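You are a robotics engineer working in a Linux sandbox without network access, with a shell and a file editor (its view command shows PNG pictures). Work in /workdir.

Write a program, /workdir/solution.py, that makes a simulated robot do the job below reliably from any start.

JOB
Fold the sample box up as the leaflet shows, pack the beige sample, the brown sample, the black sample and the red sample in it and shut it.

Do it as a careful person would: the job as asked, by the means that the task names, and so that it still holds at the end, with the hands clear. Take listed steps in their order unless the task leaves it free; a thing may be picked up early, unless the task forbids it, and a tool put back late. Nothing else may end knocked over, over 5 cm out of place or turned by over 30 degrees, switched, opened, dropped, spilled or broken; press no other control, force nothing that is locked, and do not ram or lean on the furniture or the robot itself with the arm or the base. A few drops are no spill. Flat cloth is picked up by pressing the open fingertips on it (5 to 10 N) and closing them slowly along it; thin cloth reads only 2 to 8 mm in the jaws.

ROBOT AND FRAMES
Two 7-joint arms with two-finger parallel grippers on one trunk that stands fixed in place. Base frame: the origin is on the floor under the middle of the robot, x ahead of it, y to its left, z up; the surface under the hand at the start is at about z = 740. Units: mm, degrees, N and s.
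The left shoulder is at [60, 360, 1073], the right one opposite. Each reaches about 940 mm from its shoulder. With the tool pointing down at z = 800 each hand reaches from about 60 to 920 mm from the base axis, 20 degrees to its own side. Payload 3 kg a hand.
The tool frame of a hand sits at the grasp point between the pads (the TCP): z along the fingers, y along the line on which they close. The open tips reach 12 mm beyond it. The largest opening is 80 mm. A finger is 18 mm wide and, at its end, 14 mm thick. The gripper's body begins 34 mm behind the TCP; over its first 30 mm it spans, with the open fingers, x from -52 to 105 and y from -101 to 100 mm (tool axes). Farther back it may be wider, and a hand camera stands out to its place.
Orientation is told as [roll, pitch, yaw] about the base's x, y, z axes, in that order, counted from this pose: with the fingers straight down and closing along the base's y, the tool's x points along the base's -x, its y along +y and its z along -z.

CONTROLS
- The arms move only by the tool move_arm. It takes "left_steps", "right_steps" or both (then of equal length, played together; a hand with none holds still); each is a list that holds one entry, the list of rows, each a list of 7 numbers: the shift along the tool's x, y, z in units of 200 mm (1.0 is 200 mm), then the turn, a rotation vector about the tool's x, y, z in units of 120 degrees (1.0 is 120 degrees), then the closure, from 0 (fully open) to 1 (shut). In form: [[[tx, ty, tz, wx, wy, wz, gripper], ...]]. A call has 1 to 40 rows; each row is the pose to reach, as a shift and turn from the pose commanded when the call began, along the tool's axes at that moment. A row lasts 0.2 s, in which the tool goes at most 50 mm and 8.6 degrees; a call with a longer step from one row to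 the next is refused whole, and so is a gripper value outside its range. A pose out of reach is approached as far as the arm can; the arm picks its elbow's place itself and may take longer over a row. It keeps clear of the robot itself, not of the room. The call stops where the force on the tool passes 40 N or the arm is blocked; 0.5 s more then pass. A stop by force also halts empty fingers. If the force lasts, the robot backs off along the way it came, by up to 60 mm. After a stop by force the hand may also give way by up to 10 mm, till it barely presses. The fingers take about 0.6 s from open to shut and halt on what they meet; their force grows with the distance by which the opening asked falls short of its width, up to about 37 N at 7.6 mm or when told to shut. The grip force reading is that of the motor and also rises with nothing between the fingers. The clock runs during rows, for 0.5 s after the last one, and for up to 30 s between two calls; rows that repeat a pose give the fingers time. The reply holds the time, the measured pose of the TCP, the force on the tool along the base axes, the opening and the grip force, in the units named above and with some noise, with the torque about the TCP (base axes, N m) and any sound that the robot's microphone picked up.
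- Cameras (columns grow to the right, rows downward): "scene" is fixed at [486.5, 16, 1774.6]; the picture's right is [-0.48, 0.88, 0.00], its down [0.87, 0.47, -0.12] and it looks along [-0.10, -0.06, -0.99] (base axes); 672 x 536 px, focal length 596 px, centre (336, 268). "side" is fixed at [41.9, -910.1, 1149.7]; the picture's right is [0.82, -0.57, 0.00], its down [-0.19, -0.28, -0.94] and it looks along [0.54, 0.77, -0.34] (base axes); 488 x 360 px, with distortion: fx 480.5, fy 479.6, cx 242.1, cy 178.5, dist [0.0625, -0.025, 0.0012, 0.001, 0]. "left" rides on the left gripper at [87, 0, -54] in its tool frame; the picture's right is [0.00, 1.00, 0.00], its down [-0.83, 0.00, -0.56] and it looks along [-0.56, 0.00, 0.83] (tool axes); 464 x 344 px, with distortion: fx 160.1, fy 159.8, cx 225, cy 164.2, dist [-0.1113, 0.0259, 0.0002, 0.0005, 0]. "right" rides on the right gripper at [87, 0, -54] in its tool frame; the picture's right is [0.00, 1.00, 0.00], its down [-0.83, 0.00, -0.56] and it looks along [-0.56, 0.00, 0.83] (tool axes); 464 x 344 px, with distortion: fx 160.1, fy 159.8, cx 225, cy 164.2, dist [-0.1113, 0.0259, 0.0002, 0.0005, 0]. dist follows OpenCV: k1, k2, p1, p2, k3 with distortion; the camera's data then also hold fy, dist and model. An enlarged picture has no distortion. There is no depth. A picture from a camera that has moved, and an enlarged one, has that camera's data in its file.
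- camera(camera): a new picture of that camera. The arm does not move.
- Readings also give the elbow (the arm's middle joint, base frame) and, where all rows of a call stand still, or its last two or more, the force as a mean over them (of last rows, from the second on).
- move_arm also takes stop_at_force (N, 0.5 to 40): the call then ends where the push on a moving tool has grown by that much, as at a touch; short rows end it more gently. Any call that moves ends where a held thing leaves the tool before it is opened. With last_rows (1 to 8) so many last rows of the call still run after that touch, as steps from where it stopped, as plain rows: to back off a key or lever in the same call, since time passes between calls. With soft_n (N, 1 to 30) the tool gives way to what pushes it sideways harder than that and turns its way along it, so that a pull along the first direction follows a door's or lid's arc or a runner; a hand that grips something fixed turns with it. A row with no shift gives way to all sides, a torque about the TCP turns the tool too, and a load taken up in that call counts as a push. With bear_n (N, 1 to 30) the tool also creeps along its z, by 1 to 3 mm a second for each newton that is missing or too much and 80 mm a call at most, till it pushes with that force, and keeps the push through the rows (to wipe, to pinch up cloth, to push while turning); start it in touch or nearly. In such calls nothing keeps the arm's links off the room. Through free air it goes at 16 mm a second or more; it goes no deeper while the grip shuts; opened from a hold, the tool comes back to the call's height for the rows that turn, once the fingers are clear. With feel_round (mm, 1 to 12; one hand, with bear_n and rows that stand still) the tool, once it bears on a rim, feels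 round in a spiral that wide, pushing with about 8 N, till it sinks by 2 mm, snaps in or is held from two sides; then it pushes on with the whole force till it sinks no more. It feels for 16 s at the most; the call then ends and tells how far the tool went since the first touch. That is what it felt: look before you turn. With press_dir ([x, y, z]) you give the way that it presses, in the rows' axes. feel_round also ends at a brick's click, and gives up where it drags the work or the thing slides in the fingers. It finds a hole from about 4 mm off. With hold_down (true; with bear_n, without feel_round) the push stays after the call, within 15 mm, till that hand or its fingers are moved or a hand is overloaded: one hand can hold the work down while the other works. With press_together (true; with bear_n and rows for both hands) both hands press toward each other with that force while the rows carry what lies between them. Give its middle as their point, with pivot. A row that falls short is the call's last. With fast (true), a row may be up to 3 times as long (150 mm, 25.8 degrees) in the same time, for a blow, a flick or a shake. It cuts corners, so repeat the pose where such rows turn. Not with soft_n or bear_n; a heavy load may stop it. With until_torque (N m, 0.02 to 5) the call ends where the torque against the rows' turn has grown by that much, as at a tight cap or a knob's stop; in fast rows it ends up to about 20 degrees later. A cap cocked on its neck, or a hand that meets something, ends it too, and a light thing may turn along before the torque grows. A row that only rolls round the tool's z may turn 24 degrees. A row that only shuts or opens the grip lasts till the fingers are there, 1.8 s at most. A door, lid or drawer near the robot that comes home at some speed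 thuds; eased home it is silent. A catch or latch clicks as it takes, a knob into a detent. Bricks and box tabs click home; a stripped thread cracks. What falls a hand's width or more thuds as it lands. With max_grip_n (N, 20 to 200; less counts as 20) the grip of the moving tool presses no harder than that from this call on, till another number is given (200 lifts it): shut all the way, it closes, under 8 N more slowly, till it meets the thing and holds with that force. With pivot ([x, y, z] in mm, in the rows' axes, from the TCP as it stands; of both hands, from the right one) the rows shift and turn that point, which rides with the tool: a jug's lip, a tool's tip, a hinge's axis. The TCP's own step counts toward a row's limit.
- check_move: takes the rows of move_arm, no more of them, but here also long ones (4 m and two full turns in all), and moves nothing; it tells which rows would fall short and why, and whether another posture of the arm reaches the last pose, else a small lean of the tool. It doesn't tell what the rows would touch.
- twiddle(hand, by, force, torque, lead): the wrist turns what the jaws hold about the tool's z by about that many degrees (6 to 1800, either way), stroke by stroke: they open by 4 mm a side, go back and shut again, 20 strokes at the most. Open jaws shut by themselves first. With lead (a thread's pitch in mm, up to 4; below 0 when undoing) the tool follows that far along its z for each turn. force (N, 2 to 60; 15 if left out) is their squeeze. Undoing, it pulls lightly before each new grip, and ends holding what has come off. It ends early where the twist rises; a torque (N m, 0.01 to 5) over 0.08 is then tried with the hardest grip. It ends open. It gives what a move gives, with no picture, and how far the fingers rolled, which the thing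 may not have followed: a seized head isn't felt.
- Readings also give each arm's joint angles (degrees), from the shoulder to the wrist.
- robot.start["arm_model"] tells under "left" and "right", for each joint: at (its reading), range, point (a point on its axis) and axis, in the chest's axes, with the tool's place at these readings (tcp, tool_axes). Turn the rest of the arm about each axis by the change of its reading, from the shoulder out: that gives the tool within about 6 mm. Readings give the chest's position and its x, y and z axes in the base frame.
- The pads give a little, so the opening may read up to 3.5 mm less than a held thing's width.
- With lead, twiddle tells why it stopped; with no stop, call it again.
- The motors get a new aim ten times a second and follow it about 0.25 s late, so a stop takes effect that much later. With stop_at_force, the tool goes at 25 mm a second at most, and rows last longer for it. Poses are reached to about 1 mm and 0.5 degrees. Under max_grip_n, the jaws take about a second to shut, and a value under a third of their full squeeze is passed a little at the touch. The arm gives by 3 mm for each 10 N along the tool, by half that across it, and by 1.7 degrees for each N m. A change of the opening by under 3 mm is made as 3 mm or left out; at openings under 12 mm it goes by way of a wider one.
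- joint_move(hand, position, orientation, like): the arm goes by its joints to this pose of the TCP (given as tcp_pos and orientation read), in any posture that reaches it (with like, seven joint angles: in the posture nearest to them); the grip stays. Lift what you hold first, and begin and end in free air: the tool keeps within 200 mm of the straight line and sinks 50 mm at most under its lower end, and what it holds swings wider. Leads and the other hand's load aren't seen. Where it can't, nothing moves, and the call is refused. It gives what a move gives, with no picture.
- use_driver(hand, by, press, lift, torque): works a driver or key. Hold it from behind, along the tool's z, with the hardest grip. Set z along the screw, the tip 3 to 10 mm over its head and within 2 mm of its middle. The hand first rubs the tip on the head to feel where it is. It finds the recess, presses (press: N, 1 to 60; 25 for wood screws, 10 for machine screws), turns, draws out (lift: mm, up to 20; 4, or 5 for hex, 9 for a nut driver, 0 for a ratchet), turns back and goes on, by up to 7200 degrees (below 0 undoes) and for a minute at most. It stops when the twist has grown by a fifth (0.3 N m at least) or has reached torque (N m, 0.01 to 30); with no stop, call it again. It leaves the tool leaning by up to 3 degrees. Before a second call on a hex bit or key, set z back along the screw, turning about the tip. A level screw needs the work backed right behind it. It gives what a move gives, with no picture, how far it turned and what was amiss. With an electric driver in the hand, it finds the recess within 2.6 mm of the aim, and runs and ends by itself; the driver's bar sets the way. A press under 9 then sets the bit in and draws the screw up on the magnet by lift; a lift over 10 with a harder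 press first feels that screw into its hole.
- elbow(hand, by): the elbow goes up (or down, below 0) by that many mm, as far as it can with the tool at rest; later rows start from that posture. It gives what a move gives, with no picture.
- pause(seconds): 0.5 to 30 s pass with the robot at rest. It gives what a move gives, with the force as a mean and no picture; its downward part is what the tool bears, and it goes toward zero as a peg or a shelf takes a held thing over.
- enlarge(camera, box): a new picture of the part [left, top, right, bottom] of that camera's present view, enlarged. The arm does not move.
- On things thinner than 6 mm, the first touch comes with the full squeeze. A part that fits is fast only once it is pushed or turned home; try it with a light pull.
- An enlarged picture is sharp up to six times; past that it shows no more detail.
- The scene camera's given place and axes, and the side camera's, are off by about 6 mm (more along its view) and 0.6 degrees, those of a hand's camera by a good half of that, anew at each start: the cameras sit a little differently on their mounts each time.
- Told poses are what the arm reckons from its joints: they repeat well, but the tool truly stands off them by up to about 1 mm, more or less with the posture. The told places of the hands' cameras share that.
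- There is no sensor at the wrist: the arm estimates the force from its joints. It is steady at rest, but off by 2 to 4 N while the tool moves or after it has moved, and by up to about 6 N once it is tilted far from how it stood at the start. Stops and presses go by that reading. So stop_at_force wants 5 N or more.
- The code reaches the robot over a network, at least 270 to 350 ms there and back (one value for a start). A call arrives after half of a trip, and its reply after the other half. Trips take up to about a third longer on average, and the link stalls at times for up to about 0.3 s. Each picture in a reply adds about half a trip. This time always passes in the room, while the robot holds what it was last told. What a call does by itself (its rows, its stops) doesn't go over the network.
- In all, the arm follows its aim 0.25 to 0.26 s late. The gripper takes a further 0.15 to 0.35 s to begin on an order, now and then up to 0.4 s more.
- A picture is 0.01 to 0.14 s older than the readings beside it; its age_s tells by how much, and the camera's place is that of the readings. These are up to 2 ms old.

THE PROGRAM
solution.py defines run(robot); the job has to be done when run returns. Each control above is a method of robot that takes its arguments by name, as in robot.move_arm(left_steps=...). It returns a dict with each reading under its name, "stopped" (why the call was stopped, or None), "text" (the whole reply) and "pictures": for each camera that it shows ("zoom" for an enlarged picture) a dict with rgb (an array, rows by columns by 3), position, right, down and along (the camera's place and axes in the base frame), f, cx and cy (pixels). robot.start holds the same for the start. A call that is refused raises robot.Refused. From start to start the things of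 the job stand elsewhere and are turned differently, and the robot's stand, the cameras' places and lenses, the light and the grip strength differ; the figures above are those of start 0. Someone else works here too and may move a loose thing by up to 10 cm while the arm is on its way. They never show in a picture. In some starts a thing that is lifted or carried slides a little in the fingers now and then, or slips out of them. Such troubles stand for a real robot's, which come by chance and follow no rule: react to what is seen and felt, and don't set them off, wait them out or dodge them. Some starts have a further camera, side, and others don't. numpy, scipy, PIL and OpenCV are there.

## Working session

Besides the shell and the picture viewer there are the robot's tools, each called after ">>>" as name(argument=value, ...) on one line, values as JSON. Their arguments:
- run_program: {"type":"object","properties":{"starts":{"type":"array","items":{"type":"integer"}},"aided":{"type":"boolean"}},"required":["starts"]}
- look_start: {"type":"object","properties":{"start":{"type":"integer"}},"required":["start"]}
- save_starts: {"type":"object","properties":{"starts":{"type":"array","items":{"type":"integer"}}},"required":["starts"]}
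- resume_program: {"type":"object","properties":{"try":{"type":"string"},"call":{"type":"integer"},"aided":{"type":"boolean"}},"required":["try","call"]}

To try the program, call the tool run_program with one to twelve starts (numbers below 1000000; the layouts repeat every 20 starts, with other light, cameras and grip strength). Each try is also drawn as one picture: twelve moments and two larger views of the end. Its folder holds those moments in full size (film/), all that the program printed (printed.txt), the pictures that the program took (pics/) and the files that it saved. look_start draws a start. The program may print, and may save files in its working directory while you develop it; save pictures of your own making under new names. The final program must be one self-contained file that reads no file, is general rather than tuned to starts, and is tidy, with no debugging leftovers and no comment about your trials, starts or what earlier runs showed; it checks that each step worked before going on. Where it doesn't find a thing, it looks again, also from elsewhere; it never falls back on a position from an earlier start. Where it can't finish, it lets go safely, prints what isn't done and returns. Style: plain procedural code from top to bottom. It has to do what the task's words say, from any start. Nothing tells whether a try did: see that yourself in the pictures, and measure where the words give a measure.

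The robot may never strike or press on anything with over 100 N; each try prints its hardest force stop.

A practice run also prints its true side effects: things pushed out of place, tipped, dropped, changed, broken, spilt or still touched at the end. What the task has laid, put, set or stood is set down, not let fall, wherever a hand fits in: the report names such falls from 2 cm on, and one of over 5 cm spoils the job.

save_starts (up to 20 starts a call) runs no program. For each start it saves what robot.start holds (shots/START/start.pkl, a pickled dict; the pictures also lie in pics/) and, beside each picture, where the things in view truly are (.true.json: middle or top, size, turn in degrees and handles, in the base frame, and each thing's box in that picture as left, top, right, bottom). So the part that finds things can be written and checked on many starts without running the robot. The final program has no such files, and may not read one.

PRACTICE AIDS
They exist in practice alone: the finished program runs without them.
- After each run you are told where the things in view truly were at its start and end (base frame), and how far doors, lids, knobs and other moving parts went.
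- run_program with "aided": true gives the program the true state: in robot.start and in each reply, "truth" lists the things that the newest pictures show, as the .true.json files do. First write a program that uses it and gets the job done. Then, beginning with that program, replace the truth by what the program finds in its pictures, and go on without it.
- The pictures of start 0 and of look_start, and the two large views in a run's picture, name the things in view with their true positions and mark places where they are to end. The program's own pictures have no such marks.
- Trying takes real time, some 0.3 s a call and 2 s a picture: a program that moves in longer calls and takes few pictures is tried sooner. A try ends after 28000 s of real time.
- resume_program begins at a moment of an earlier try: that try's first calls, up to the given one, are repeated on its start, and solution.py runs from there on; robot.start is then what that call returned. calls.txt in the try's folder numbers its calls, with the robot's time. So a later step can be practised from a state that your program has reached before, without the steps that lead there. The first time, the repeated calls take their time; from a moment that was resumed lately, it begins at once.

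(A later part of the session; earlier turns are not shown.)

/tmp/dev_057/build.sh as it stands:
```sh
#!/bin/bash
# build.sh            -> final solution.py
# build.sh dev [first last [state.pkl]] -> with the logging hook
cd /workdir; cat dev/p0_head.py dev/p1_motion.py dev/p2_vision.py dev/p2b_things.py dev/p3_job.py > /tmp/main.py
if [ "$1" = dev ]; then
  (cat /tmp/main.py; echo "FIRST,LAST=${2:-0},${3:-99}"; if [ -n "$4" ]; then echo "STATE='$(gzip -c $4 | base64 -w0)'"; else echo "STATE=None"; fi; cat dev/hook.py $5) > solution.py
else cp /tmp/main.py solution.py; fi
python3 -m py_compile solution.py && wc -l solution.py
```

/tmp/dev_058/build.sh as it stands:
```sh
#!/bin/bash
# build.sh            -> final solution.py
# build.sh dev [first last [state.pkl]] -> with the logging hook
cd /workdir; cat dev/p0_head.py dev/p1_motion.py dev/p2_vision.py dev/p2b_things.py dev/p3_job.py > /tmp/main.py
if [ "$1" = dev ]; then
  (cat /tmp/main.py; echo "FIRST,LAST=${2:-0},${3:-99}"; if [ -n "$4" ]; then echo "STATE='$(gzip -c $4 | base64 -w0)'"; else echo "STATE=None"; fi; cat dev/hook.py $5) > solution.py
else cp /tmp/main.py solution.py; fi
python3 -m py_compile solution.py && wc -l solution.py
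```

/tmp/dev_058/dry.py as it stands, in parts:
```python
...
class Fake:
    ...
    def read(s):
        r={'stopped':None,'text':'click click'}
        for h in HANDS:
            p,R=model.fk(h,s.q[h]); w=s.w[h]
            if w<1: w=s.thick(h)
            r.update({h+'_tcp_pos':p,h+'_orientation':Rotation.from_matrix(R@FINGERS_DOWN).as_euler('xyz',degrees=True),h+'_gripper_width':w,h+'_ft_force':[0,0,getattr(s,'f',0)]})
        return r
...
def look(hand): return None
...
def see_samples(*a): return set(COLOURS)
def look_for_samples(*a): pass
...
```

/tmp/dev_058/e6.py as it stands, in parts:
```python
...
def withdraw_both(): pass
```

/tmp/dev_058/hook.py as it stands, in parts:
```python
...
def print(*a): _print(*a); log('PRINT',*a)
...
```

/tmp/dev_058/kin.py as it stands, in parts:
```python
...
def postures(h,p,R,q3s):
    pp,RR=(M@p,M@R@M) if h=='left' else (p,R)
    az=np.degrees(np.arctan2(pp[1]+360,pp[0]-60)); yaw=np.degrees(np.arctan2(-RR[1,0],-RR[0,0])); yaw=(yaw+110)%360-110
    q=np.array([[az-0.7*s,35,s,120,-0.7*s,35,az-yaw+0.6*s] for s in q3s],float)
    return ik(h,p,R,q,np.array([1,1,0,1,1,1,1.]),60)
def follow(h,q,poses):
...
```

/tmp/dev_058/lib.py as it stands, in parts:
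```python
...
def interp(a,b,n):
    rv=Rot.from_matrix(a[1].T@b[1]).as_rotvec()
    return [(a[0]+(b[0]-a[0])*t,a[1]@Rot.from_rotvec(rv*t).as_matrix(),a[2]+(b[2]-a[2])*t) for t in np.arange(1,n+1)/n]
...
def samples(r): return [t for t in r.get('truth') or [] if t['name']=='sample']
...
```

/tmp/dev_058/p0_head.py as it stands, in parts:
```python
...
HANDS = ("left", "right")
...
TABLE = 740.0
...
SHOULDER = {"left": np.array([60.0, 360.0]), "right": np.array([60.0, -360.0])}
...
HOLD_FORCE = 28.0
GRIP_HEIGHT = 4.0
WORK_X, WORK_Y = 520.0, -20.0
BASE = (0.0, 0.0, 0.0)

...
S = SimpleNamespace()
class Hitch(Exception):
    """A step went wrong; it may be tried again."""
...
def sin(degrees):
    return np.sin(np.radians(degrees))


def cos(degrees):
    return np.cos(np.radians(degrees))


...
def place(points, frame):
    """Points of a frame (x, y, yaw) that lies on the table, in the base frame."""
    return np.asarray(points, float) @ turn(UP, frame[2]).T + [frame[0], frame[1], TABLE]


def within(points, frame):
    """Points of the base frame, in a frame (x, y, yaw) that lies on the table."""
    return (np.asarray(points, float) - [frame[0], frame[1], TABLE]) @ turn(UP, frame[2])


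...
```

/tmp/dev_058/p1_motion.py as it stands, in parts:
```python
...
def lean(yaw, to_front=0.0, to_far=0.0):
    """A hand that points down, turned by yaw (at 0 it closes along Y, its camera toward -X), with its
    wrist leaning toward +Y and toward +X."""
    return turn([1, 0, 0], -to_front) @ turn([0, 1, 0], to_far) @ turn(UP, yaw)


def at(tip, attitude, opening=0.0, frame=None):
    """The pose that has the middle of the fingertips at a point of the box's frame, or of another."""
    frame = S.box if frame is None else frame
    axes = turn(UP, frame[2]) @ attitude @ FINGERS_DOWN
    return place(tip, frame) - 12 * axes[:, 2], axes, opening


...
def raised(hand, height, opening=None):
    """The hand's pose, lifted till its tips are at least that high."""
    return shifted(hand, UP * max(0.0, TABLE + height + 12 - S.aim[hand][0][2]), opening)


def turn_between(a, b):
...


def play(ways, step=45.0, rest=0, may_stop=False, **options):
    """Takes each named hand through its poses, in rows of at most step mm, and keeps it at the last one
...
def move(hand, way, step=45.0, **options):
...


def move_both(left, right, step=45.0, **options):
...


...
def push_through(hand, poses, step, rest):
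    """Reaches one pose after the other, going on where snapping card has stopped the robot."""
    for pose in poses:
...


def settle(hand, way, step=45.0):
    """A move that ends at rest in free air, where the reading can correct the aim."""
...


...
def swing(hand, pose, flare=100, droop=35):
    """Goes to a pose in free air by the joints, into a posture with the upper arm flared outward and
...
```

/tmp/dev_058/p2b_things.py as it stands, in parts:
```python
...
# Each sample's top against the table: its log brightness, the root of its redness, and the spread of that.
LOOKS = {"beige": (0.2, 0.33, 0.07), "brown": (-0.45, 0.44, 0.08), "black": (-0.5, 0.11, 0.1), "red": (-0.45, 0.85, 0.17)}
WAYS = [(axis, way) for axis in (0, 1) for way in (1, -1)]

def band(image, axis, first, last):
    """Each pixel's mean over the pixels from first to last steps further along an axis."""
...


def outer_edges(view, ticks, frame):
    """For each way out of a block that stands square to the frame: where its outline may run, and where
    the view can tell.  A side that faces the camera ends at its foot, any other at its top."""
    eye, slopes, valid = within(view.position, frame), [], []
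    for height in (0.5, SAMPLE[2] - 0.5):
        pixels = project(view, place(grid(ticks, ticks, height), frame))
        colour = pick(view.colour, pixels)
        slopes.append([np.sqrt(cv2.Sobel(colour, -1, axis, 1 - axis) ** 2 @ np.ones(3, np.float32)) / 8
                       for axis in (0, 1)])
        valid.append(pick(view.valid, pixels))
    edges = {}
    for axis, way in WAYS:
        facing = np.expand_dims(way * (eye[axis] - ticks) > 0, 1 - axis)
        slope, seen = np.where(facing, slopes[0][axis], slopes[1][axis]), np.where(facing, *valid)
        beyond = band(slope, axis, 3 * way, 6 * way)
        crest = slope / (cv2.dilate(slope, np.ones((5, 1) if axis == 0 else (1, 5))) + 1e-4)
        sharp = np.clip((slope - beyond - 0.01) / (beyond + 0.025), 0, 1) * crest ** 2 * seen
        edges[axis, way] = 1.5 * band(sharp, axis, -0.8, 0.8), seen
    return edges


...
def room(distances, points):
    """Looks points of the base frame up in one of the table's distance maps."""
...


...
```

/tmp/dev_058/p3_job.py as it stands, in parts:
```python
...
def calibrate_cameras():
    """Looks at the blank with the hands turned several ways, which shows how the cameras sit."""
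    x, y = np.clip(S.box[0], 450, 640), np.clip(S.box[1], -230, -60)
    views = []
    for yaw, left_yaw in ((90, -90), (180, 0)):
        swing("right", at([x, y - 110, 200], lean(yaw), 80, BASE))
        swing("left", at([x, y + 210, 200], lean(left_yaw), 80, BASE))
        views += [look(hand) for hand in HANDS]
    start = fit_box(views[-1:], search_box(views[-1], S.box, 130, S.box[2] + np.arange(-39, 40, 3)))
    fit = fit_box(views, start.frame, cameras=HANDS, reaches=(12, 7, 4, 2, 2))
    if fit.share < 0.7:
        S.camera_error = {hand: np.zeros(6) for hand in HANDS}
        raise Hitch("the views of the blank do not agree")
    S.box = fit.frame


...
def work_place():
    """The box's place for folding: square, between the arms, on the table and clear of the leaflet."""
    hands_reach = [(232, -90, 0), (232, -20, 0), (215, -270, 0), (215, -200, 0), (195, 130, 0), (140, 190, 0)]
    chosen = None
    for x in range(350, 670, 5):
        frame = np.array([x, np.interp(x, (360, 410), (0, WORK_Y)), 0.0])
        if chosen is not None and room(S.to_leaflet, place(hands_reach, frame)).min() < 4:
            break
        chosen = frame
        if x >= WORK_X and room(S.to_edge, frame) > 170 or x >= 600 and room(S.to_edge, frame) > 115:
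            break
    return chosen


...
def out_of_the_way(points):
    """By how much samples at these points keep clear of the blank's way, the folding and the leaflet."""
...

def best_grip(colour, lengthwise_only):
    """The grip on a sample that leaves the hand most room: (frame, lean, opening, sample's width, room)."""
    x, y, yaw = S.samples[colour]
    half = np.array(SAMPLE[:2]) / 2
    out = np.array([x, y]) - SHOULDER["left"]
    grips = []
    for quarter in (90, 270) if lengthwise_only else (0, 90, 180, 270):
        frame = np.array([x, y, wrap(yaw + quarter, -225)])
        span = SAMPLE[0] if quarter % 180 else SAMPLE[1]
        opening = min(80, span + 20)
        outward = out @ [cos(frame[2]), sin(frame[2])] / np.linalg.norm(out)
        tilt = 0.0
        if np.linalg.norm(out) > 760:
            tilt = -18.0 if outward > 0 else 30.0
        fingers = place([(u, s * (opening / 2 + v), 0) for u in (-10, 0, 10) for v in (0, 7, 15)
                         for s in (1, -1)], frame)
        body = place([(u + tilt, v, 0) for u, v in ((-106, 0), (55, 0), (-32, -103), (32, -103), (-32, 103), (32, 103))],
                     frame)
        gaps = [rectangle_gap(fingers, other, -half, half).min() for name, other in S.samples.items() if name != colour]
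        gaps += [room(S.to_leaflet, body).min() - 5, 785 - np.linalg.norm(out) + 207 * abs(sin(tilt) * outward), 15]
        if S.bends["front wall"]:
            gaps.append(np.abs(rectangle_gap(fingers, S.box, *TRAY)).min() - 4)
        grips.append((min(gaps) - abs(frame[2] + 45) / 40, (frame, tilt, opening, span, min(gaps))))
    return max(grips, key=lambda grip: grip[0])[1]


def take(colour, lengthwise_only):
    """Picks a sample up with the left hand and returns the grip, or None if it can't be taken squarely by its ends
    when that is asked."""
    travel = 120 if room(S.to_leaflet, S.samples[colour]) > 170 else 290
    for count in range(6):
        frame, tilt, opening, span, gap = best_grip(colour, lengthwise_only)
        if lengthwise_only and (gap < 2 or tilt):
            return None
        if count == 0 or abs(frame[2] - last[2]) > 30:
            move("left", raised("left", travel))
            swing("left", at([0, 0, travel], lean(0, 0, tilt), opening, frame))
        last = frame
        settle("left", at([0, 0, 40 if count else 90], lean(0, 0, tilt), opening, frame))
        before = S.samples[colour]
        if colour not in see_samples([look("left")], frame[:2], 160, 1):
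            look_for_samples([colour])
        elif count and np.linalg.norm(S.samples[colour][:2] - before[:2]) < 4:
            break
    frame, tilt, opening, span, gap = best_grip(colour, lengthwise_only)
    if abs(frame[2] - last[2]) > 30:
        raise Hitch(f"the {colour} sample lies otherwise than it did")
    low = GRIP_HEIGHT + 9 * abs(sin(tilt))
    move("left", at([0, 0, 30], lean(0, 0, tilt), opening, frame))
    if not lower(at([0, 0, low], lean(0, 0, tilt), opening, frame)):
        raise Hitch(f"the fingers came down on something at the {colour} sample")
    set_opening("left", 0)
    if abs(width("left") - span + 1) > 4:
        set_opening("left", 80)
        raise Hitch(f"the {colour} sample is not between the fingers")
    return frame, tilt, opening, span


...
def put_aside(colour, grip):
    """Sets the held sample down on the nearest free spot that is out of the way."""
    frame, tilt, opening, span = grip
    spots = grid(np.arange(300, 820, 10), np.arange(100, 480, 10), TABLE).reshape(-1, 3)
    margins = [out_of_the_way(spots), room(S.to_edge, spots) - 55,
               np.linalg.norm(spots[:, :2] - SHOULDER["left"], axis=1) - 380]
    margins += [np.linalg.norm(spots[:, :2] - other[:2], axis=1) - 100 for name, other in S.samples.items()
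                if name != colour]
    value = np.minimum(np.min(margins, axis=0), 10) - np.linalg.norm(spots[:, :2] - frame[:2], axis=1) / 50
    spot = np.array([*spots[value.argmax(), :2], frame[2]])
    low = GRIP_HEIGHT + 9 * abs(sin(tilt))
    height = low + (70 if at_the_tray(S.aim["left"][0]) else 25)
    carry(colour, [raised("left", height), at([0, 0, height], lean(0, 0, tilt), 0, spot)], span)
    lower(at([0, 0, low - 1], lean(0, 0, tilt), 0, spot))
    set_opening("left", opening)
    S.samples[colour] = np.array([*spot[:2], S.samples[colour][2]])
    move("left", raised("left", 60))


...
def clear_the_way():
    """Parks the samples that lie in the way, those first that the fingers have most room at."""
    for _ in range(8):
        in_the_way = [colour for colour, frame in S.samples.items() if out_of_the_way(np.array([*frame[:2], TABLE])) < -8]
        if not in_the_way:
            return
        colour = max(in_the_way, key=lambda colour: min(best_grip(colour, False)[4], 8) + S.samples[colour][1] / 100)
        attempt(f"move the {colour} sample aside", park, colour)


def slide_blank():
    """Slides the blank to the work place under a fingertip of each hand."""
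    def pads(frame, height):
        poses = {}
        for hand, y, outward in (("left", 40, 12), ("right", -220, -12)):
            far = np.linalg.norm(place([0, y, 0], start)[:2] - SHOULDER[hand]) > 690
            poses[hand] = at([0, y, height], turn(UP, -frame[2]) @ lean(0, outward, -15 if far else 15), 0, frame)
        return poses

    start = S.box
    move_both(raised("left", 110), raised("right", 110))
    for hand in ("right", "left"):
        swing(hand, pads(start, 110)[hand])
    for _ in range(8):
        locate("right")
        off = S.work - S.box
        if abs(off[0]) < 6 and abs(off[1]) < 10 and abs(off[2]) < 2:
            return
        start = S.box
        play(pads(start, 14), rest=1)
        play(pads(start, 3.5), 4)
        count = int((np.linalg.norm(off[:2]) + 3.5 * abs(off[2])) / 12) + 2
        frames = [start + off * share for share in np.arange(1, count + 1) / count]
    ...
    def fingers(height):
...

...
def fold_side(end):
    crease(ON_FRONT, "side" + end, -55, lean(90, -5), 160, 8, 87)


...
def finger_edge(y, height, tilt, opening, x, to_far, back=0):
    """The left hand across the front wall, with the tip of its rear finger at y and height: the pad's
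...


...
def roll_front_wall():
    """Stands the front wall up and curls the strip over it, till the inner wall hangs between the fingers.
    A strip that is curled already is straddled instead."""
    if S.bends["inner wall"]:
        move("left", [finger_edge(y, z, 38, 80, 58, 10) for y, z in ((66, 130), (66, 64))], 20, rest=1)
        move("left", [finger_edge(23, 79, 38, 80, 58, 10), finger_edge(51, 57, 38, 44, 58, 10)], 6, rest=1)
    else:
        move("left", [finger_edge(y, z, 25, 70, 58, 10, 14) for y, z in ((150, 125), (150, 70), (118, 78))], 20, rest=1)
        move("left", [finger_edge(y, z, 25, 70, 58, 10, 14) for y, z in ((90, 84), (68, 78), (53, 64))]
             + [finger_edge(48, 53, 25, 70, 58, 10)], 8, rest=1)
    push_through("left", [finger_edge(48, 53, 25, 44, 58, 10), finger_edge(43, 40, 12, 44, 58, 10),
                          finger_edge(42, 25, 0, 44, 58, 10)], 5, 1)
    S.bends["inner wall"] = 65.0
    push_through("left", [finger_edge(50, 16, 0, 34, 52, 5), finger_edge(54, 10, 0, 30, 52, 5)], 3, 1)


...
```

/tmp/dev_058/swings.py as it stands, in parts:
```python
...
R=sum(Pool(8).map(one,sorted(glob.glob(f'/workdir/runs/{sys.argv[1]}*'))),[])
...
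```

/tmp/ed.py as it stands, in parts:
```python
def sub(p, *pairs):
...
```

```bash
cd /workdir; cat > /tmp/p1.py <<'E'
import json,glob,numpy as np
for s in range(20):
    T={}
    for f in glob.glob(f'/workdir/shots/{s}/pics/*.true.json'):
        d=json.load(open(f)); d=d if isinstance(d,list) else d.get('things',d)
        for t in d:
            if t['name']=='sample': T[tuple(np.round(t['centre'][:2]))]=t
    print(s,*[f"({c[0]:.0f},{c[1]:.0f};{t['yaw']:.0f})r{np.hypot(c[0]-60,c[1]-360):.0f}" for c,t in T.items()])
E
python3 /tmp/p1.py; cat dev/model.py | head -40; grep -h "take:79[0-9] joint" runs/05[78]*/log.txt | grep -o "q\[.*\]" | sed 's/ |.*//' | sort | uniq | awk '{print}' | awk -F'[][ ]' '$5>150' | head -30; grep -c REFUSED runs/05[78]*/log.txt
```

```text
0 (653,170;-1)r623 (431,160;-92)r421 (575,78;35)r587 (629,-69;-152)r713
1 (443,-17;-157)r537 (361,87;-63)r406 (345,220;116)r318 (609,140;37)r591
2 (728,211;142)r684 (499,140;-111)r491 (535,24;73)r582 (801,21;-41)r815
3 (462,308;89)r405 (385,152;142)r386 (603,279;-78)r549 (502,170;-165)r481
4 (411,203;-64)r385 (406,-32;37)r523 (525,257;22)r476 (546,141;45)r533
5 (542,206;38)r506 (336,262;175)r293 (448,137;74)r448 (356,118;-160)r382
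6 (649,236;5)r602 (547,210;87)r510 (480,102;-43)r493 (355,128;2)r375
7 (483,99;-15)r497 (392,235;-33)r355 (588,62;-95)r606 (612,271;-58)r559
8 (358,60;-27)r423 (400,184;35)r383 (514,247;149)r468 (602,67;66)r616
9 (339,335;143)r280 (494,144;112)r485 (498,252;-22)r451 (353,159;95)r355
10 (584,112;-11)r580 (447,320;-104)r389 (462,149;-7)r454 (339,40;-68)r425
11 (551,307;173)r494 (514,168;-95)r493 (594,212;-107)r554 (687,142;-83)r664
12 (347,308;61)r292 (435,181;-97)r416 (547,171;-8)r522 (347,150;15)r356
13 (401,0;82)r496 (296,-169;-83)r579 (512,185;21)r485 (522,97;40)r532
14 (431,154;164)r424 (498,349;42)r438 (571,116;178)r566 (577,233;134)r532
15 (656,59;128)r668 (576,125;91)r567 (699,187;-36)r662 (754,88;-10)r745
16 (580,124;-61)r571 (417,94;166)r445 (496,151;87)r484 (647,-9;-55)r693
17 (358,53;-139)r428 (510,329;1)r451 (441,157;-22)r432 (583,243;85)r536
18 (681,218;77)r637 (537,168;127)r514 (688,109;-169)r676 (444,159;-108)r433
19 (799,26;10)r811 (615,87;-107)r619 (643,247;-47)r594 (765,253;-84)r713
import numpy as np
from scipy.spatial.transform import Rotation as Rot
# Franka chain in the right arm's convention; the left arm is its mirror image
RANGE=np.array([[-164,164],[-99,99],[-164,164],[6,174],[-164,164],[-33,179],[-209,119.]])
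DH=[(0,0,0),(0,0,-90),(0,316,90),(82.5,0,90),(-82.5,384,-90),(0,0,90),(88,0,90)]
M=np.diag([1,-1,1.])
def frames(q):
    f=np.radians([q[0],q[1],q[2],-q[3],q[4],180-q[5],q[6]+45])
    T=np.eye(4); T[:3,3]=[60,-360,1073]; out=[]
    for (a,d,al),t in zip(DH,f):
        ca,sa,c,s=np.cos(np.radians(al)),np.sin(np.radians(al)),np.cos(t),np.sin(t)
        T=T@np.array([[c,-s,0,a],[s*ca,c*ca,-sa,-d*sa],[s*sa,c*sa,ca,d*ca],[0,0,0,1]]); out.append(T)
    E=np.eye(4); E[:3,:3]=Rot.from_euler('z',135,degrees=True).as_matrix(); E[2,3]=207
    out.append(T@E); return out
SG=np.array([1,1,1,-1,1,-1,1])
def fk(h,q):
    T=frames(q)[-1]; p,R=T[:3,3],T[:3,:3]
    return (p,R) if h=='right' else (M@p,M@R@M)
def ik(h,p,R,q,bias=0.15,it=40,rest=None):
    if h=='left': p,R=M@p,M@R@M
    q=np.array(q,float)
    for k in range(it):
        F=frames(q); T=F[-1]
        e=np.r_[(p-T[:3,3])/300,Rot.from_matrix(R@T[:3,:3].T).as_rotvec()]
        J=np.array([np.r_[np.cross(f[:3,2],T[:3,3]-f[:3,3])/300,f[:3,2]]*s for f,s in zip(F[:7],SG)]).T
        Ji=J.T@np.linalg.inv(J@J.T+1e-4*np.eye(6))
        dq=Ji@e
        if k<3 and bias:
            g=np.zeros(7); g[2]=-np.radians(q[2]-(q[0] if rest is None else rest)*0.4); g[4]=-0.3*np.radians(q[4])
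            dq+=(np.eye(7)-Ji@J)@g*bias
        n=np.abs(dq).max()
        if n>0.2: dq*=0.2/n
        q=np.clip(q+np.degrees(dq),RANGE[:,0],RANGE[:,1])
        if k>=3 and np.linalg.norm(e)<3e-4: break
    return q,np.linalg.norm(e[:3])*300,np.degrees(np.linalg.norm(e[3:]))
def cap(a,b,r,n=None):
    a,b=np.array(a,float),np.array(b,float); n=n or max(2,int(np.linalg.norm(b-a)/(0.5*r))+1)
    return [np.r_[a+(b-a)*t,r] for t in np.linspace(0,1,n)]
LINK={0:cap([0,0,-190],[0,0,0],65),1:cap([0,0,-65],[0,0,65],62)+cap([0,0,0],[0,-190,0],60),2:cap([0,0,-120],[0,0,-70],60)+cap([0,0,-70],[82,55,0],58),
 3:cap([0,0,-55],[0,0,55],58)+cap([0,0,55],[-82,70,0],58)+cap([-82,70,0],[-82,120,0],58),
q[-103 52 89 151 -71 57 -32]
q[-25 -25 48 174 39 29 -46]
q[-40 -34 63 174 56 37 -155]
q[-40 -34 63 174 56 38 -156]
q[-41 -36 64 174 57 39 -162]
q[-41 -36 65 174 58 39 -157]
q[-60 43 90 154 -64 49 14]
q[-63 54 90 154 -72 59 -1]
q[-64 44 91 155 -66 50 83]
q[-66 42 90 154 -64 48 37]
q[-70 47 93 158 -68 52 7]
q[-70 70 92 157 -80 72 1]
q[-72 64 90 152 -77 67 25]
q[-73 50 90 154 -70 56 20]
q[-75 60 90 152 -75 63 11]
q[-8 -21 38 174 30 27 -5]
q[-86 42 89 152 -63 48 80]
q[-87 48 94 159 -69 53 37]
q[-89 51 89 151 -70 55 -40]
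q[-92 43 89 152 -64 49 35]
q[-96 43 89 153 -64 49 42]
q[-97 43 89 153 -64 49 28]
q[-97 63 90 151 -77 66 -36]
q[16 -14 13 170 8 24 -38]
runs/057_start0/log.txt:2
runs/057_start10/log.txt:0
runs/057_start11/log.txt:0
runs/057_start12/log.txt:2
runs/057_start14/log.txt:0
runs/057_start16/log.txt:0
runs/057_start17/log.txt:0
runs/057_start3/log.txt:0
runs/057_start5/log.txt:8
runs/057_start8/log.txt:0
runs/058_start20/log.txt:2
runs/058_start21/log.txt:4
runs/058_start22/log.txt:0
runs/058_start24/log.txt:0
runs/058_start26/log.txt:0
runs/058_start27/log.txt:0
runs/058_start28/log.txt:0
runs/058_start29/log.txt:10
runs/058_start33/log.txt:0
runs/058_start35/log.txt:0
runs/058_start38/log.txt:0
runs/058_start39/log.txt:0
```

```bash
cd /workdir/dev; cat > /tmp/k1.py <<'E'
import sys; sys.path.insert(0,'/workdir/dev')
exec(open('/workdir/dev/off.py').read())
import kin
S.box=np.zeros(3)
for bearing in (10,-15,-45):
  for r in (200,230,260,290,320):
    o=f'b{bearing} r{r}:'
    d=np.array([cos(bearing),sin(bearing)]); 
    for yaw in (-200,-125,-45,45):
        P=[at([0,0,h],lean(0),80,(*(SHOULDER['left']+d*rr),yaw)) for rr,h in ((420,120),(r,120),(r,4))]
        q,e=kin.postures('left',P[0][0],P[0][1],[100])
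        Q,E=kin.follow('left',q,P)
        o+=f' | e{E[0]:.0f} {np.round(Q[-1][0][0]).astype(int)} max4 {max(x[0][0][3] for x in Q):.0f}' if yaw in(-125,) else f' e{E[0]:.0f}'
    print(o)
E
python3 /tmp/k1.py; sed -n 40,80p model.py
```

```text
b10 r200: e150 | e150 [-146   84   53  174 -127   83  -92] max4 174 e150 e150
b10 r230: e54 | e54 [-138   89   58  174 -122   85  -88] max4 174 e54 e54
b10 r260: e7 | e7 [-132   92   62  169 -118   87  -86] max4 174 e7 e7
b10 r290: e7 | e7 [-126   95   65  164 -116   88  -85] max4 168 e7 e7
b10 r320: e7 | e7 [-120   97   67  160 -114   89  -84] max4 163 e7 e7
b-15 r200: e150 | e150 [-121   84   53  174 -127   83  -67] max4 174 e150 e150
b-15 r230: e54 | e54 [-113   89   58  174 -122   85  -63] max4 174 e54 e54
b-15 r260: e7 | e7 [-107   92   62  169 -118   87  -61] max4 174 e7 e7
b-15 r290: e7 | e7 [-101   95   65  164 -116   88  -60] max4 168 e7 e7
b-15 r320: e7 | e7 [ -95   97   67  160 -114   89  -59] max4 163 e7 e7
b-45 r200: e150 | e150 [ -91   84   53  174 -127   83  -37] max4 174 e150 e267
b-45 r230: e54 | e54 [ -83   89   58  174 -122   85  -33] max4 174 e54 e117
b-45 r260: e7 | e7 [ -77   92   62  169 -118   87  -31] max4 174 e7 e171
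b-45 r290: e7 | e7 [ -71   95   65  164 -116   88  -30] max4 168 e7 e17
b-45 r320: e7 | e7 [ -65   97   67  160 -114   89  -29] max4 163 e7 e63
 3:cap([0,0,-55],[0,0,55],58)+cap([0,0,55],[-82,70,0],58)+cap([-82,70,0],[-82,120,0],58),
 4:cap([0,0,-260],[0,20,-200],58)+cap([0,55,-190],[0,95,-60],36)+cap([0,70,0],[0,82,0],52),
 5:cap([0,0,-5],[0,0,10],50)+cap([0,0,8],[88,10,0],48)+cap([88,-15,0],[88,45,0],46),
 6:cap([0,0,60],[0,0,80],45)}
LINK={k:np.array(v) for k,v in LINK.items()}
def handboxes(w):
    B=[([-21,-101,-44],[21,101,-34]),([-28,-103,-80],[28,103,-44]),([-32,-103,-126],[32,103,-80]),([-28,-100,-155],[28,100,-126]),([-52,-16,-92],[-26,16,-53]),([68,-16,-73],[106,16,-34]),([55,-6,-90],[80,6,-62]),([28,-6,-112],[58,6,-80])]
    for s in (1,-1):
        for lo,hi in (([-9,0,-6],[9,14,12]),([-10,7,-14],[10,20,-6]),([-10.5,10,-34],[10.5,26,-14])):
            y=sorted([s*(w/2+lo[1]),s*(w/2+hi[1])]); B.append(([lo[0],y[0],lo[2]],[hi[0],y[1],hi[2]]))
    return np.array(B,float)
_c={}
def handpts(w,step=12):
    k=(round(w/4),step)
    if k not in _c:
        P=[]
        for lo,hi in handboxes(w):
            g=np.stack(np.meshgrid(*[np.linspace(a,b,max(2,int((b-a)/step)+1)) for a,b in zip(lo,hi)]),-1).reshape(-1,3)
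            P.append(g[((g==lo)|(g==hi)).any(1)])
        _c[k]=np.vstack(P)
    return _c[k]
def spheres(h,q):
    F=frames(q); S=np.vstack([np.c_[v[:,:3]@F[k][:3,:3].T+F[k][:3,3],v[:,3],np.full(len(v),k+1)] for k,v in LINK.items()])
    if h=='left': S[:,1]*=-1
    return S
def boxdist(P,p,R,B):
    L=(P-p)@R; d=np.maximum(B[None,:,0]-L[:,None],L[:,None]-B[None,:,1])
    return np.linalg.norm(np.maximum(d,0),axis=2)+np.minimum(d.max(2),0)
def clearance(ql,qr,wl,wr):
    A,B=spheres('left',ql),spheres('right',qr); pl,Rl=fk('left',ql); pr,Rr=fk('right',qr)
    D=np.linalg.norm(A[:,None,:3]-B[None,:,:3],axis=2)-A[:,None,3]-B[None,:,3]; i,j=np.unravel_index(D.argmin(),D.shape)
    c=[(D.min(),f'L{A[i,4]:.0f}-R{B[j,4]:.0f}')]
    D=boxdist(A[:,:3],pr,Rr,handboxes(wr)).min(1)-A[:,3]; c.append((D.min(),f'L{A[D.argmin(),4]:.0f}-Rhand'))
    D=boxdist(B[:,:3],pl,Rl,handboxes(wl)).min(1)-B[:,3]; c.append((D.min(),f'Lhand-R{B[D.argmin(),4]:.0f}'))
    if np.linalg.norm(pl-pr)<330:
        D=boxdist(handpts(wl)@Rl.T+pl,pr,Rr,handboxes(wr)); c.append((D.min(),f'Lhand-Rhand{np.unravel_index(D.argmin(),D.shape)[1]}'))
    return min(c)
if __name__=='__main__':
    import pickle
    np.set_printoptions(precision=2,suppress=True)
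    for i in (0,5):
```

```bash
cd /workdir; cat > /tmp/p2.py <<'E'
import json,glob,numpy as np
for s in range(20):
    for f in glob.glob(f'/workdir/shots/{s}/pics/*.true.json'):
        d=json.load(open(f)); d=d if isinstance(d,list) else d.get('things',d)
        L=[t for t in d if t['name']=='leaflet']
        if L:
            t=L[0]; a=np.radians(t['yaw']+90); R=np.array([[np.cos(a),-np.sin(a)],[np.sin(a),np.cos(a)]])
            print(s,np.round(t['centre'][:2]),round(t['yaw']),'left foot corner',np.round(R@[-96,210]+t['centre'][:2]),'right',np.round(R@[-96,-210]+t['centre'][:2])); break
E
python3 /tmp/p2.py; OMP_NUM_THREADS=1 timeout 500 python3 dev/swings.py 058_start21;  OMP_NUM_THREADS=1 timeout 500 python3 dev/swings.py 058_start20
```

```text
0 [ 727. -374.] -98 left foot corner [ 661. -153.] right [ 603. -569.]
1 [ 734. -181.] -90 left foot corner [638.  29.] right [ 638. -391.]
3 [ 858. -122.] -77 left foot corner [717.  61.] right [ 812. -348.]
4 [ 855. -166.] -81 left foot corner [727.  26.] right [ 793. -388.]
5 [706. -84.] -83 left foot corner [585. 113.] right [ 636. -304.]
8 [ 805. -201.] -85 left foot corner [691.  -0.] right [ 728. -419.]
9 [791. -28.] -100 left foot corner [733. 195.] right [ 660. -218.]
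11 [ 809. -133.] -83 left foot corner [688.  64.] right [ 739. -353.]
12 [855. -78.] -76 left foot corner [711. 103.] right [ 813. -305.]
16 [ 829. -237.] -92 left foot corner [740. -24.] right [ 726. -444.]
slide_blank:896 J leaflet 2 (start 21; 1 starts)
inspect:955 J box 1 (start 21; 1 starts) table -17 (start 21; 1 starts)
crease:993 J box 2 (start 21; 1 starts) table -8 (start 21; 1 starts)
touch_table:965 leaflet 9 (start 21; 1 starts)
touch_table:967 leaflet 8 (start 21; 1 starts)
crease:1000 leaflet 11 (start 21; 1 starts)
fold_ear:1028 J box 11 (start 21; 1 starts) table 40 (start 21; 1 starts)
raise_back_wall:1167 J box 7 (start 21; 1 starts) table 29 (start 21; 1 starts)
stand_back_wall:1265 J table -9 (start 21; 1 starts)
inspect:955 J box 23 (start 20; 1 starts)
touch_table:965 leaflet 2 (start 20; 1 starts)
touch_table:967 leaflet 3 (start 20; 1 starts)
crease:998 leaflet 23 (start 20; 1 starts)
crease:1000 leaflet 3 (start 20; 1 starts)
crease:1003 leaflet 15 (start 20; 1 starts)
fold_ear:1028 J box 1 (start 20; 1 starts) table 30 (start 20; 1 starts)
raise_back_wall:1167 J box 16 (start 20; 1 starts) table 34 (start 20; 1 starts)
stand_back_wall:1265 J table -4 (start 20; 1 starts)
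```

```bash
cd /workdir; cp -r dev /tmp/dev_058b; cat > /tmp/e.py <<'E'
exec(open('/tmp/ed.py').read())
sub('p3_job.py',
'''    """Looks at the blank with the hands turned several ways, which shows how the cameras sit."""
    x, y = np.clip(S.box[0], 450, 640), np.clip(S.box[1], -230, -60)
    views = []
    for yaw, left_yaw in ((90, -90), (180, 0)):
        swing("right", at([x, y - 110, 200], lean(yaw), 80, BASE))
        swing("left", at([x, y + 210, 200], lean(left_yaw), 80, BASE))
        views += [look(hand) for hand in HANDS]
''',
'''    """Looks at the blank from two heights, with the hands turned two ways, which shows how the cameras sit."""
    def station(hand, height):
        return at([x, y + (120 if hand == "left" else -200), height], lean(yaws[hand]), 80, BASE)

    x, y = np.clip(S.box[0], 450, 640), np.clip(S.box[1], -270, -60)
    views = []
    for yaws in ({"right": 90, "left": -90}, {"right": 180, "left": 0}):
        for hand in yaws:
            swing(hand, station(hand, 200))
        for height in (70, 200):
            play({hand: station(hand, height) for hand in HANDS}, rest=2)
            views += [look(hand) for hand in HANDS]
''',
'''        if chosen is not None and room(S.to_leaflet, place(hands_reach, frame)).min() < 4:
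            break
''',
'''        if chosen is not None and room(S.to_leaflet, place(hands_reach, frame)).min() < np.interp(x, (380, 420), (4, 14)):
            break
''',
'''def best_grip(colour, lengthwise_only):''',
'''def leaflet_gap(start, end):
    """How near the straight way between two points comes to the leaflet."""
    start, end = np.asarray(start)[..., :2], np.asarray(end)[..., :2]
    return np.min([room(S.to_leaflet, start + share * (end - start)) for share in np.linspace(0, 1, 12)], axis=0)


def best_grip(colour, lengthwise_only):''',
'''    """The grip on a sample that leaves the hand most room: (frame, lean, opening, sample's width, room)."""''',
'''    """The grip on a sample that leaves the hand most room: (frame, lean, opening, sample's width, room).
    For a sample far from the shoulder or close to it, the wrist leans toward a middling reach."""''',
'''    out = np.array([x, y]) - SHOULDER["left"]
    grips = []''',
'''    out = np.array([x, y]) - SHOULDER["left"]
    reach = np.linalg.norm(out)
    grips = []''',
'''        outward = out @ [cos(frame[2]), sin(frame[2])] / np.linalg.norm(out)
        tilt = 0.0
        if np.linalg.norm(out) > 760:
            tilt = -18.0 if outward > 0 else 30.0
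''',
'''        outward = out @ [cos(frame[2]), sin(frame[2])] / reach
        tilt = 0.0 if 300 < reach < 760 else -18.0 if (outward > 0) == (reach > 500) else 30.0
        wrist = reach + 207 * sin(tilt) * outward
''',
'''        body = place([(u + tilt, v, 0) for u, v in ((-106, 0), (55, 0), (-32, -103), (32, -103), (-32, 103), (32, 103))],
                     frame)
''',
'''        body = place(np.add(HAND_OUTLINE, [tilt, 0, 0]), frame)
''',
'''785 - np.linalg.norm(out) + 207 * abs(sin(tilt) * outward), 15]''','''785 - wrist, wrist - 280, 15]''',
'''    travel = 120 if room(S.to_leaflet, S.samples[colour]) > 170 else 290
    for count in range(6):
''',
'''    for count in range(6):
''',
'''        if count == 0 or abs(frame[2] - last[2]) > 30:
            move("left", raised("left", travel))
            swing("left", at([0, 0, travel], lean(0, 0, tilt), opening, frame))
        last = frame
        settle("left", at([0, 0, 40 if count else 90], lean(0, 0, tilt), opening, frame))
        before = S.samples[colour]
        if colour not in see_samples([look("left")], frame[:2], 160, 1):
            look_for_samples([colour])
        elif count and np.linalg.norm(S.samples[colour][:2] - before[:2]) < 4:
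            break
    frame, tilt, opening, span, gap = best_grip(colour, lengthwise_only)
    if abs(frame[2] - last[2]) > 30:
        raise Hitch(f"the {colour} sample lies otherwise than it did")
    low = GRIP_HEIGHT + 9 * abs(sin(tilt))
    move("left", at([0, 0, 30], lean(0, 0, tilt), opening, frame))
''',
'''        hover(frame, tilt, opening, 40 if count else 90)
        before = S.samples[colour]
        if colour not in see_samples([look("left")], frame[:2], 160, 1):
            look_for_samples([colour])
        if count and np.linalg.norm(S.samples[colour][:2] - before[:2]) < 4:
            break
    frame, tilt, opening, span, gap = best_grip(colour, lengthwise_only)
    hover(frame, tilt, opening, 30)
    low = GRIP_HEIGHT + 9 * abs(sin(tilt))
''',
'''def take(colour, lengthwise_only):
    """Picks a sample up with the left hand and returns the grip, or None if it can't be taken squarely by its ends
    when that is asked."""
''',
'''def hover(frame, tilt, opening, height):
    """Brings the left hand over a sample.  From afar it swings there above whatever is in the way, and comes
    to a sample near the shoulder from further out."""
    pose = at([0, 0, height], lean(0, 0, tilt), opening, frame)
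    if np.linalg.norm(pose[0] - S.aim["left"][0]) > 130 or np.linalg.norm(turn_between(pose, S.aim["left"])) > 40:
        travel = 120 if leaflet_gap(S.aim["left"][0], frame) > 170 else 290
        out = frame[:2] - SHOULDER["left"]
        further = frame + [*out * max(0, 400 / np.linalg.norm(out) - 1), 0]
        move("left", raised("left", travel))
        swing("left", at([0, 0, travel], lean(0, 0, tilt), opening, further))
    settle("left", pose)


def take(colour, lengthwise_only):
    """Picks a sample up with the left hand and returns the grip, or None if it can't be taken squarely by its ends
    when that is asked."""
''',
'''               np.linalg.norm(spots[:, :2] - SHOULDER["left"], axis=1) - 380]
''',
'''               np.linalg.norm(spots[:, :2] - SHOULDER["left"], axis=1) - 380,
               leaflet_gap(frame, spots) - min(120, room(S.to_leaflet, frame)) + 10]
''',
'''        in_the_way = [colour for colour, frame in S.samples.items() if out_of_the_way(np.array([*frame[:2], TABLE])) < -8]
''',
'''        in_the_way = [colour for colour, (x, y, _) in S.samples.items() if out_of_the_way(np.array([x, y, TABLE])) < -8]
''',
'''    start = S.box
    move_both(raised("left", 110), raised("right", 110))
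    for hand in ("right", "left"):
        swing(hand, pads(start, 110)[hand])
    for _ in range(8):
''',
'''    start = S.box
    withdraw_both()
    for hand in ("right", "left"):
        swing(hand, pads(start, 110)[hand])
    for _ in range(14):
''',
'''lean(90, -5), 160, 8, 87)''','''lean(90, -5), 161, 8, 88)''',
'''    """Stands the front wall up and curls the strip over it, till the inner wall hangs between the fingers.
    A strip that is curled already is straddled instead."""''',
'''    """Stands the front wall up and curls the strip over it, till the inner wall hangs between the fingers.  The
    finger pushes close to the wall's top at first, so that the narrow strip there folds and forces the ears down.
    A strip that is curled already is straddled instead."""''',
'''        move("left", [finger_edge(y, z, 25, 70, 58, 10, 14) for y, z in ((150, 125), (150, 70), (118, 78))], 20, rest=1)
        move("left", [finger_edge(y, z, 25, 70, 58, 10, 14) for y, z in ((90, 84), (68, 78), (53, 64))]
             + [finger_edge(48, 53, 25, 70, 58, 10)], 8, rest=1)
    push_through("left", [finger_edge(48, 53, 25, 44, 58, 10), finger_edge(43, 40, 12, 44, 58, 10),
''',
'''        move("left", [finger_edge(y, z, 25, 70, 58, 10, 14) for y, z in ((150, 125), (150, 62), (118, 66))], 20, rest=1)
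        move("left", [finger_edge(y, z, 25, 70, 58, 10, 14) for y, z in ((90, 71), (76, 69), (66, 63), (60, 57))], 6)
        push_through("left", [finger_edge(y, z, 25, 70, 58, 10) for y, z in ((72, 45), (60, 46), (48, 47))], 3, 3)
    push_through("left", [finger_edge(48, 47, 25, 44, 58, 10), finger_edge(43, 40, 12, 44, 58, 10),
''')
sub('p0_head.py','''GRIP_HEIGHT = 4.0
''','''GRIP_HEIGHT = 4.0
HAND_OUTLINE = [(-106, 0, 0), (55, 0, 0), (-32, -103, 0), (32, -103, 0), (-32, 103, 0), (32, 103, 0)]
''')
sub('p2b_things.py',
'''LOOKS = {"beige": (0.2, 0.33, 0.07), "brown": (-0.45, 0.44, 0.08), "black": (-0.5, 0.11, 0.1), "red": (-0.45, 0.85, 0.17)}''',
'''LOOKS = {"beige": (0.2, 0.33, 0.07), "brown": (-0.45, 0.44, 0.08),
         "black": (-0.5, 0.11, 0.1), "red": (-0.45, 0.85, 0.17)}''',
'''        edges[axis, way] = 1.5 * band(sharp, axis, -0.8, 0.8), seen''',
'''        if step < 2:
            sharp = 0.77 * cv2.dilate(sharp, np.ones((3, 1) if axis == 0 else (1, 3)))
        edges[axis, way] = 1.5 * band(sharp, axis, -1.6 / step, 1.6 / step), seen''',
'''    eye, slopes, valid = within(view.position, frame), [], []''','''    eye, step, slopes, valid = within(view.position, frame), ticks[1] - ticks[0], [], []''')
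E
python3 /tmp/e.py; dev/build.sh; awk 'length>120{print FILENAME":"FNR": "length}' dev/p[0-3]*.py; cat dev/dry.py | head -70
```

```text
1393 solution.py
dev/p3_job.py:61: 122
# kinematic dry run of the job with a fake robot
import sys; sys.path.insert(0,'/workdir/dev')
import kin,model,traceback
src=''.join(open(f'/workdir/dev/{n}.py').read() for n in ('p0_head','p1_motion','p2_vision','p2b_things','p3_job'))
exec(compile(src,'main','exec'))
np.set_printoptions(precision=0,suppress=True,linewidth=200)
class Refused(Exception): pass
class Fake:
    Refused=Refused
    def __init__(s):
        s.q={'left':np.array([20.6,-1.5,5.7,133.4,.2,48,26.3]),'right':np.array([5,5.8,1.1,116.7,-.1,57.4,6.2])}; s.w={h:80. for h in HANDS}; s.worst={}; s.start=s.read(); s.t=0; s.held=None
    def read(s):
        r={'stopped':None,'text':'click click'}
        for h in HANDS:
            p,R=model.fk(h,s.q[h]); w=s.w[h]
            if w<1: w=s.thick(h)
            r.update({h+'_tcp_pos':p,h+'_orientation':Rotation.from_matrix(R@FINGERS_DOWN).as_euler('xyz',degrees=True),h+'_gripper_width':w,h+'_ft_force':[0,0,getattr(s,'f',0)]})
        return r
    def thick(s,h):
        n=[f.name for f in traceback.extract_stack()]
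        return 9 if 'lock_front_wall' in n and S.aim[h][0][2]<790 else 9 if 'raise_back_wall' in n else 65 if 'pack' in n else 0
    def note(s,err=0,hs=HANDS):
        st=[f for f in traceback.extract_stack() if f.filename=='main' and f.name not in('move','play','move_both','feel','settle','set_opening','swing','wait','<lambda>','lower','carry','press_down','touch_table')][-1]
        c=model.clearance(s.q['left'],s.q['right'],s.w['left'],s.w['right']); k=(st.name,st.lineno); W=s.worst.setdefault(k,{})
        def keep(n,v,x):
            if n not in W or v<W[n][0]: W[n]=(v,x)
        keep('gap',c[0],c[1]); keep('err',-err,'')
        for h in hs:
            keep('lim',kin.margin(s.q[h][None])[0],(h[0],s.q[h].round())); keep('q6',abs(s.q[h][5]),h[0])
            Sp=model.spheres(h,s.q[h]); Sp=Sp[Sp[:,4]>2]; keep('trunk',(np.hypot(Sp[:,0],np.maximum(np.abs(Sp[:,1])-100,0))-Sp[:,3]-130).min(),h[0])
    def move_arm(s,**kw):
        hs=[h for h in HANDS if h+'_steps' in kw]; base={h:S.aim[h] for h in hs}; s.f=0
        for i in range(len(kw[hs[0]+'_steps'][0])):
            err=0
            for h in hs:
                row=np.array(kw[h+'_steps'][0][i]); p=base[h][0]+base[h][1]@row[:3]*200; R=base[h][1]@turn(row[3:6],120)
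                q,e=kin.ik(h,p,R,s.q[h][None],it=8); s.q[h]=q[0]; s.w[h]=80*(1-row[6]); err=max(err,e[0])
            if i%2==0 or i==len(kw[hs[0]+'_steps'][0])-1: s.note(err,hs)
            s.t+=.2
        s.t+=.9; return s.read()
    def joint_move(s,hand,position,orientation,like):
        R=Rotation.from_euler('xyz',orientation,degrees=True).as_matrix()@FINGERS_DOWN
        Q,e=kin.postures(hand,np.array(position),R,np.arange(-60,91,3.)); Q2,e2=kin.ik(hand,np.array(position),R,np.array([like]),it=60); Q=np.vstack([Q,Q2]); e=np.r_[e,e2]
        d=np.linalg.norm(Q-like,axis=1)+1000*np.maximum(e-1,0); i=d.argmin(); s.q[hand]=Q[i]; s.note(e[i],[hand]); s.t+=2.5; return s.read()
    def pause(s,seconds): s.f=10; s.t+=seconds; return s.read()
def locate(hand): return None
def look(hand): return None
_n=[0]
def still_out(v,name,*a):
    if a: _n[0]+=1; return _n[0]%2==1
    return False
def likeliest_bend(v,n,a): return 41 if n=='back wall' else 92
def see_samples(*a): return set(COLOURS)
def look_for_samples(*a): pass
def report(F,tag):
    for k,W in F.worst.items():
        o=[f'{n}={W[n][0]:.0f} {W[n][1]}' for n,lim in (('gap',6),('err',-2),('lim',3),('q6',8)) if W[n][0]<lim]
        if o: print(tag,k,*o)
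def job(x,first=1,last=7,y=None,yaw=0):
    y=np.interp(x,(360,410),(0,WORK_Y)) if y is None else y
    F=Fake(); begin(F); S.box=np.array([x,y,yaw],float); S.work=S.box.copy(); S.to_leaflet=S.to_edge=np.full(MAP.shape[:2],500.)
    S.samples={c:np.array(p,float) for c,p in zip(COLOURS,((480,280,10),(600,290,50),(700,300,100),(550,390,140)))}
    for n,step in STEPS[first:last+1]:
        try: step()
        except (GiveUp,Hitch) as e: print('gave up',e)
    report(F,x); return F
if __name__=='__main__':
    for x in map(int,sys.argv[1:]): print(job(x).t)
```

```bash
cd /workdir; cat > /tmp/e.py <<'E'
exec(open('/tmp/ed.py').read())
sub('p3_job.py',
'''        if chosen is not None and room(S.to_leaflet, place(hands_reach, frame)).min() < np.interp(x, (380, 420), (4, 14)):
''','''        gap = room(S.to_leaflet, place(hands_reach, frame)).min()
        if chosen is not None and gap < np.interp(x, (380, 420), (4, 14)):
''')
E
python3 /tmp/e.py; dev/build.sh dev; OMP_NUM_THREADS=1 python3 dev/dry.py 365 520 645
```

```text
1495 solution.py
365 ('crease', 1029) gap=1 Lhand-Rhand4
365 ('crease', 1032) gap=3 Lhand-Rhand4
365 ('fold_ear', 1057) gap=2 Lhand-Rhand4
596.2999999999975
520 ('crease', 1029) gap=1 Lhand-Rhand4
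520 ('crease', 1032) gap=3 Lhand-Rhand4
520 ('fold_ear', 1057) gap=2 Lhand-Rhand4
593.0999999999973
645 ('crease', 1029) gap=1 Lhand-Rhand4
645 ('crease', 1032) gap=3 Lhand-Rhand4
645 ('fold_ear', 1057) gap=2 Lhand-Rhand4
593.6999999999974
```

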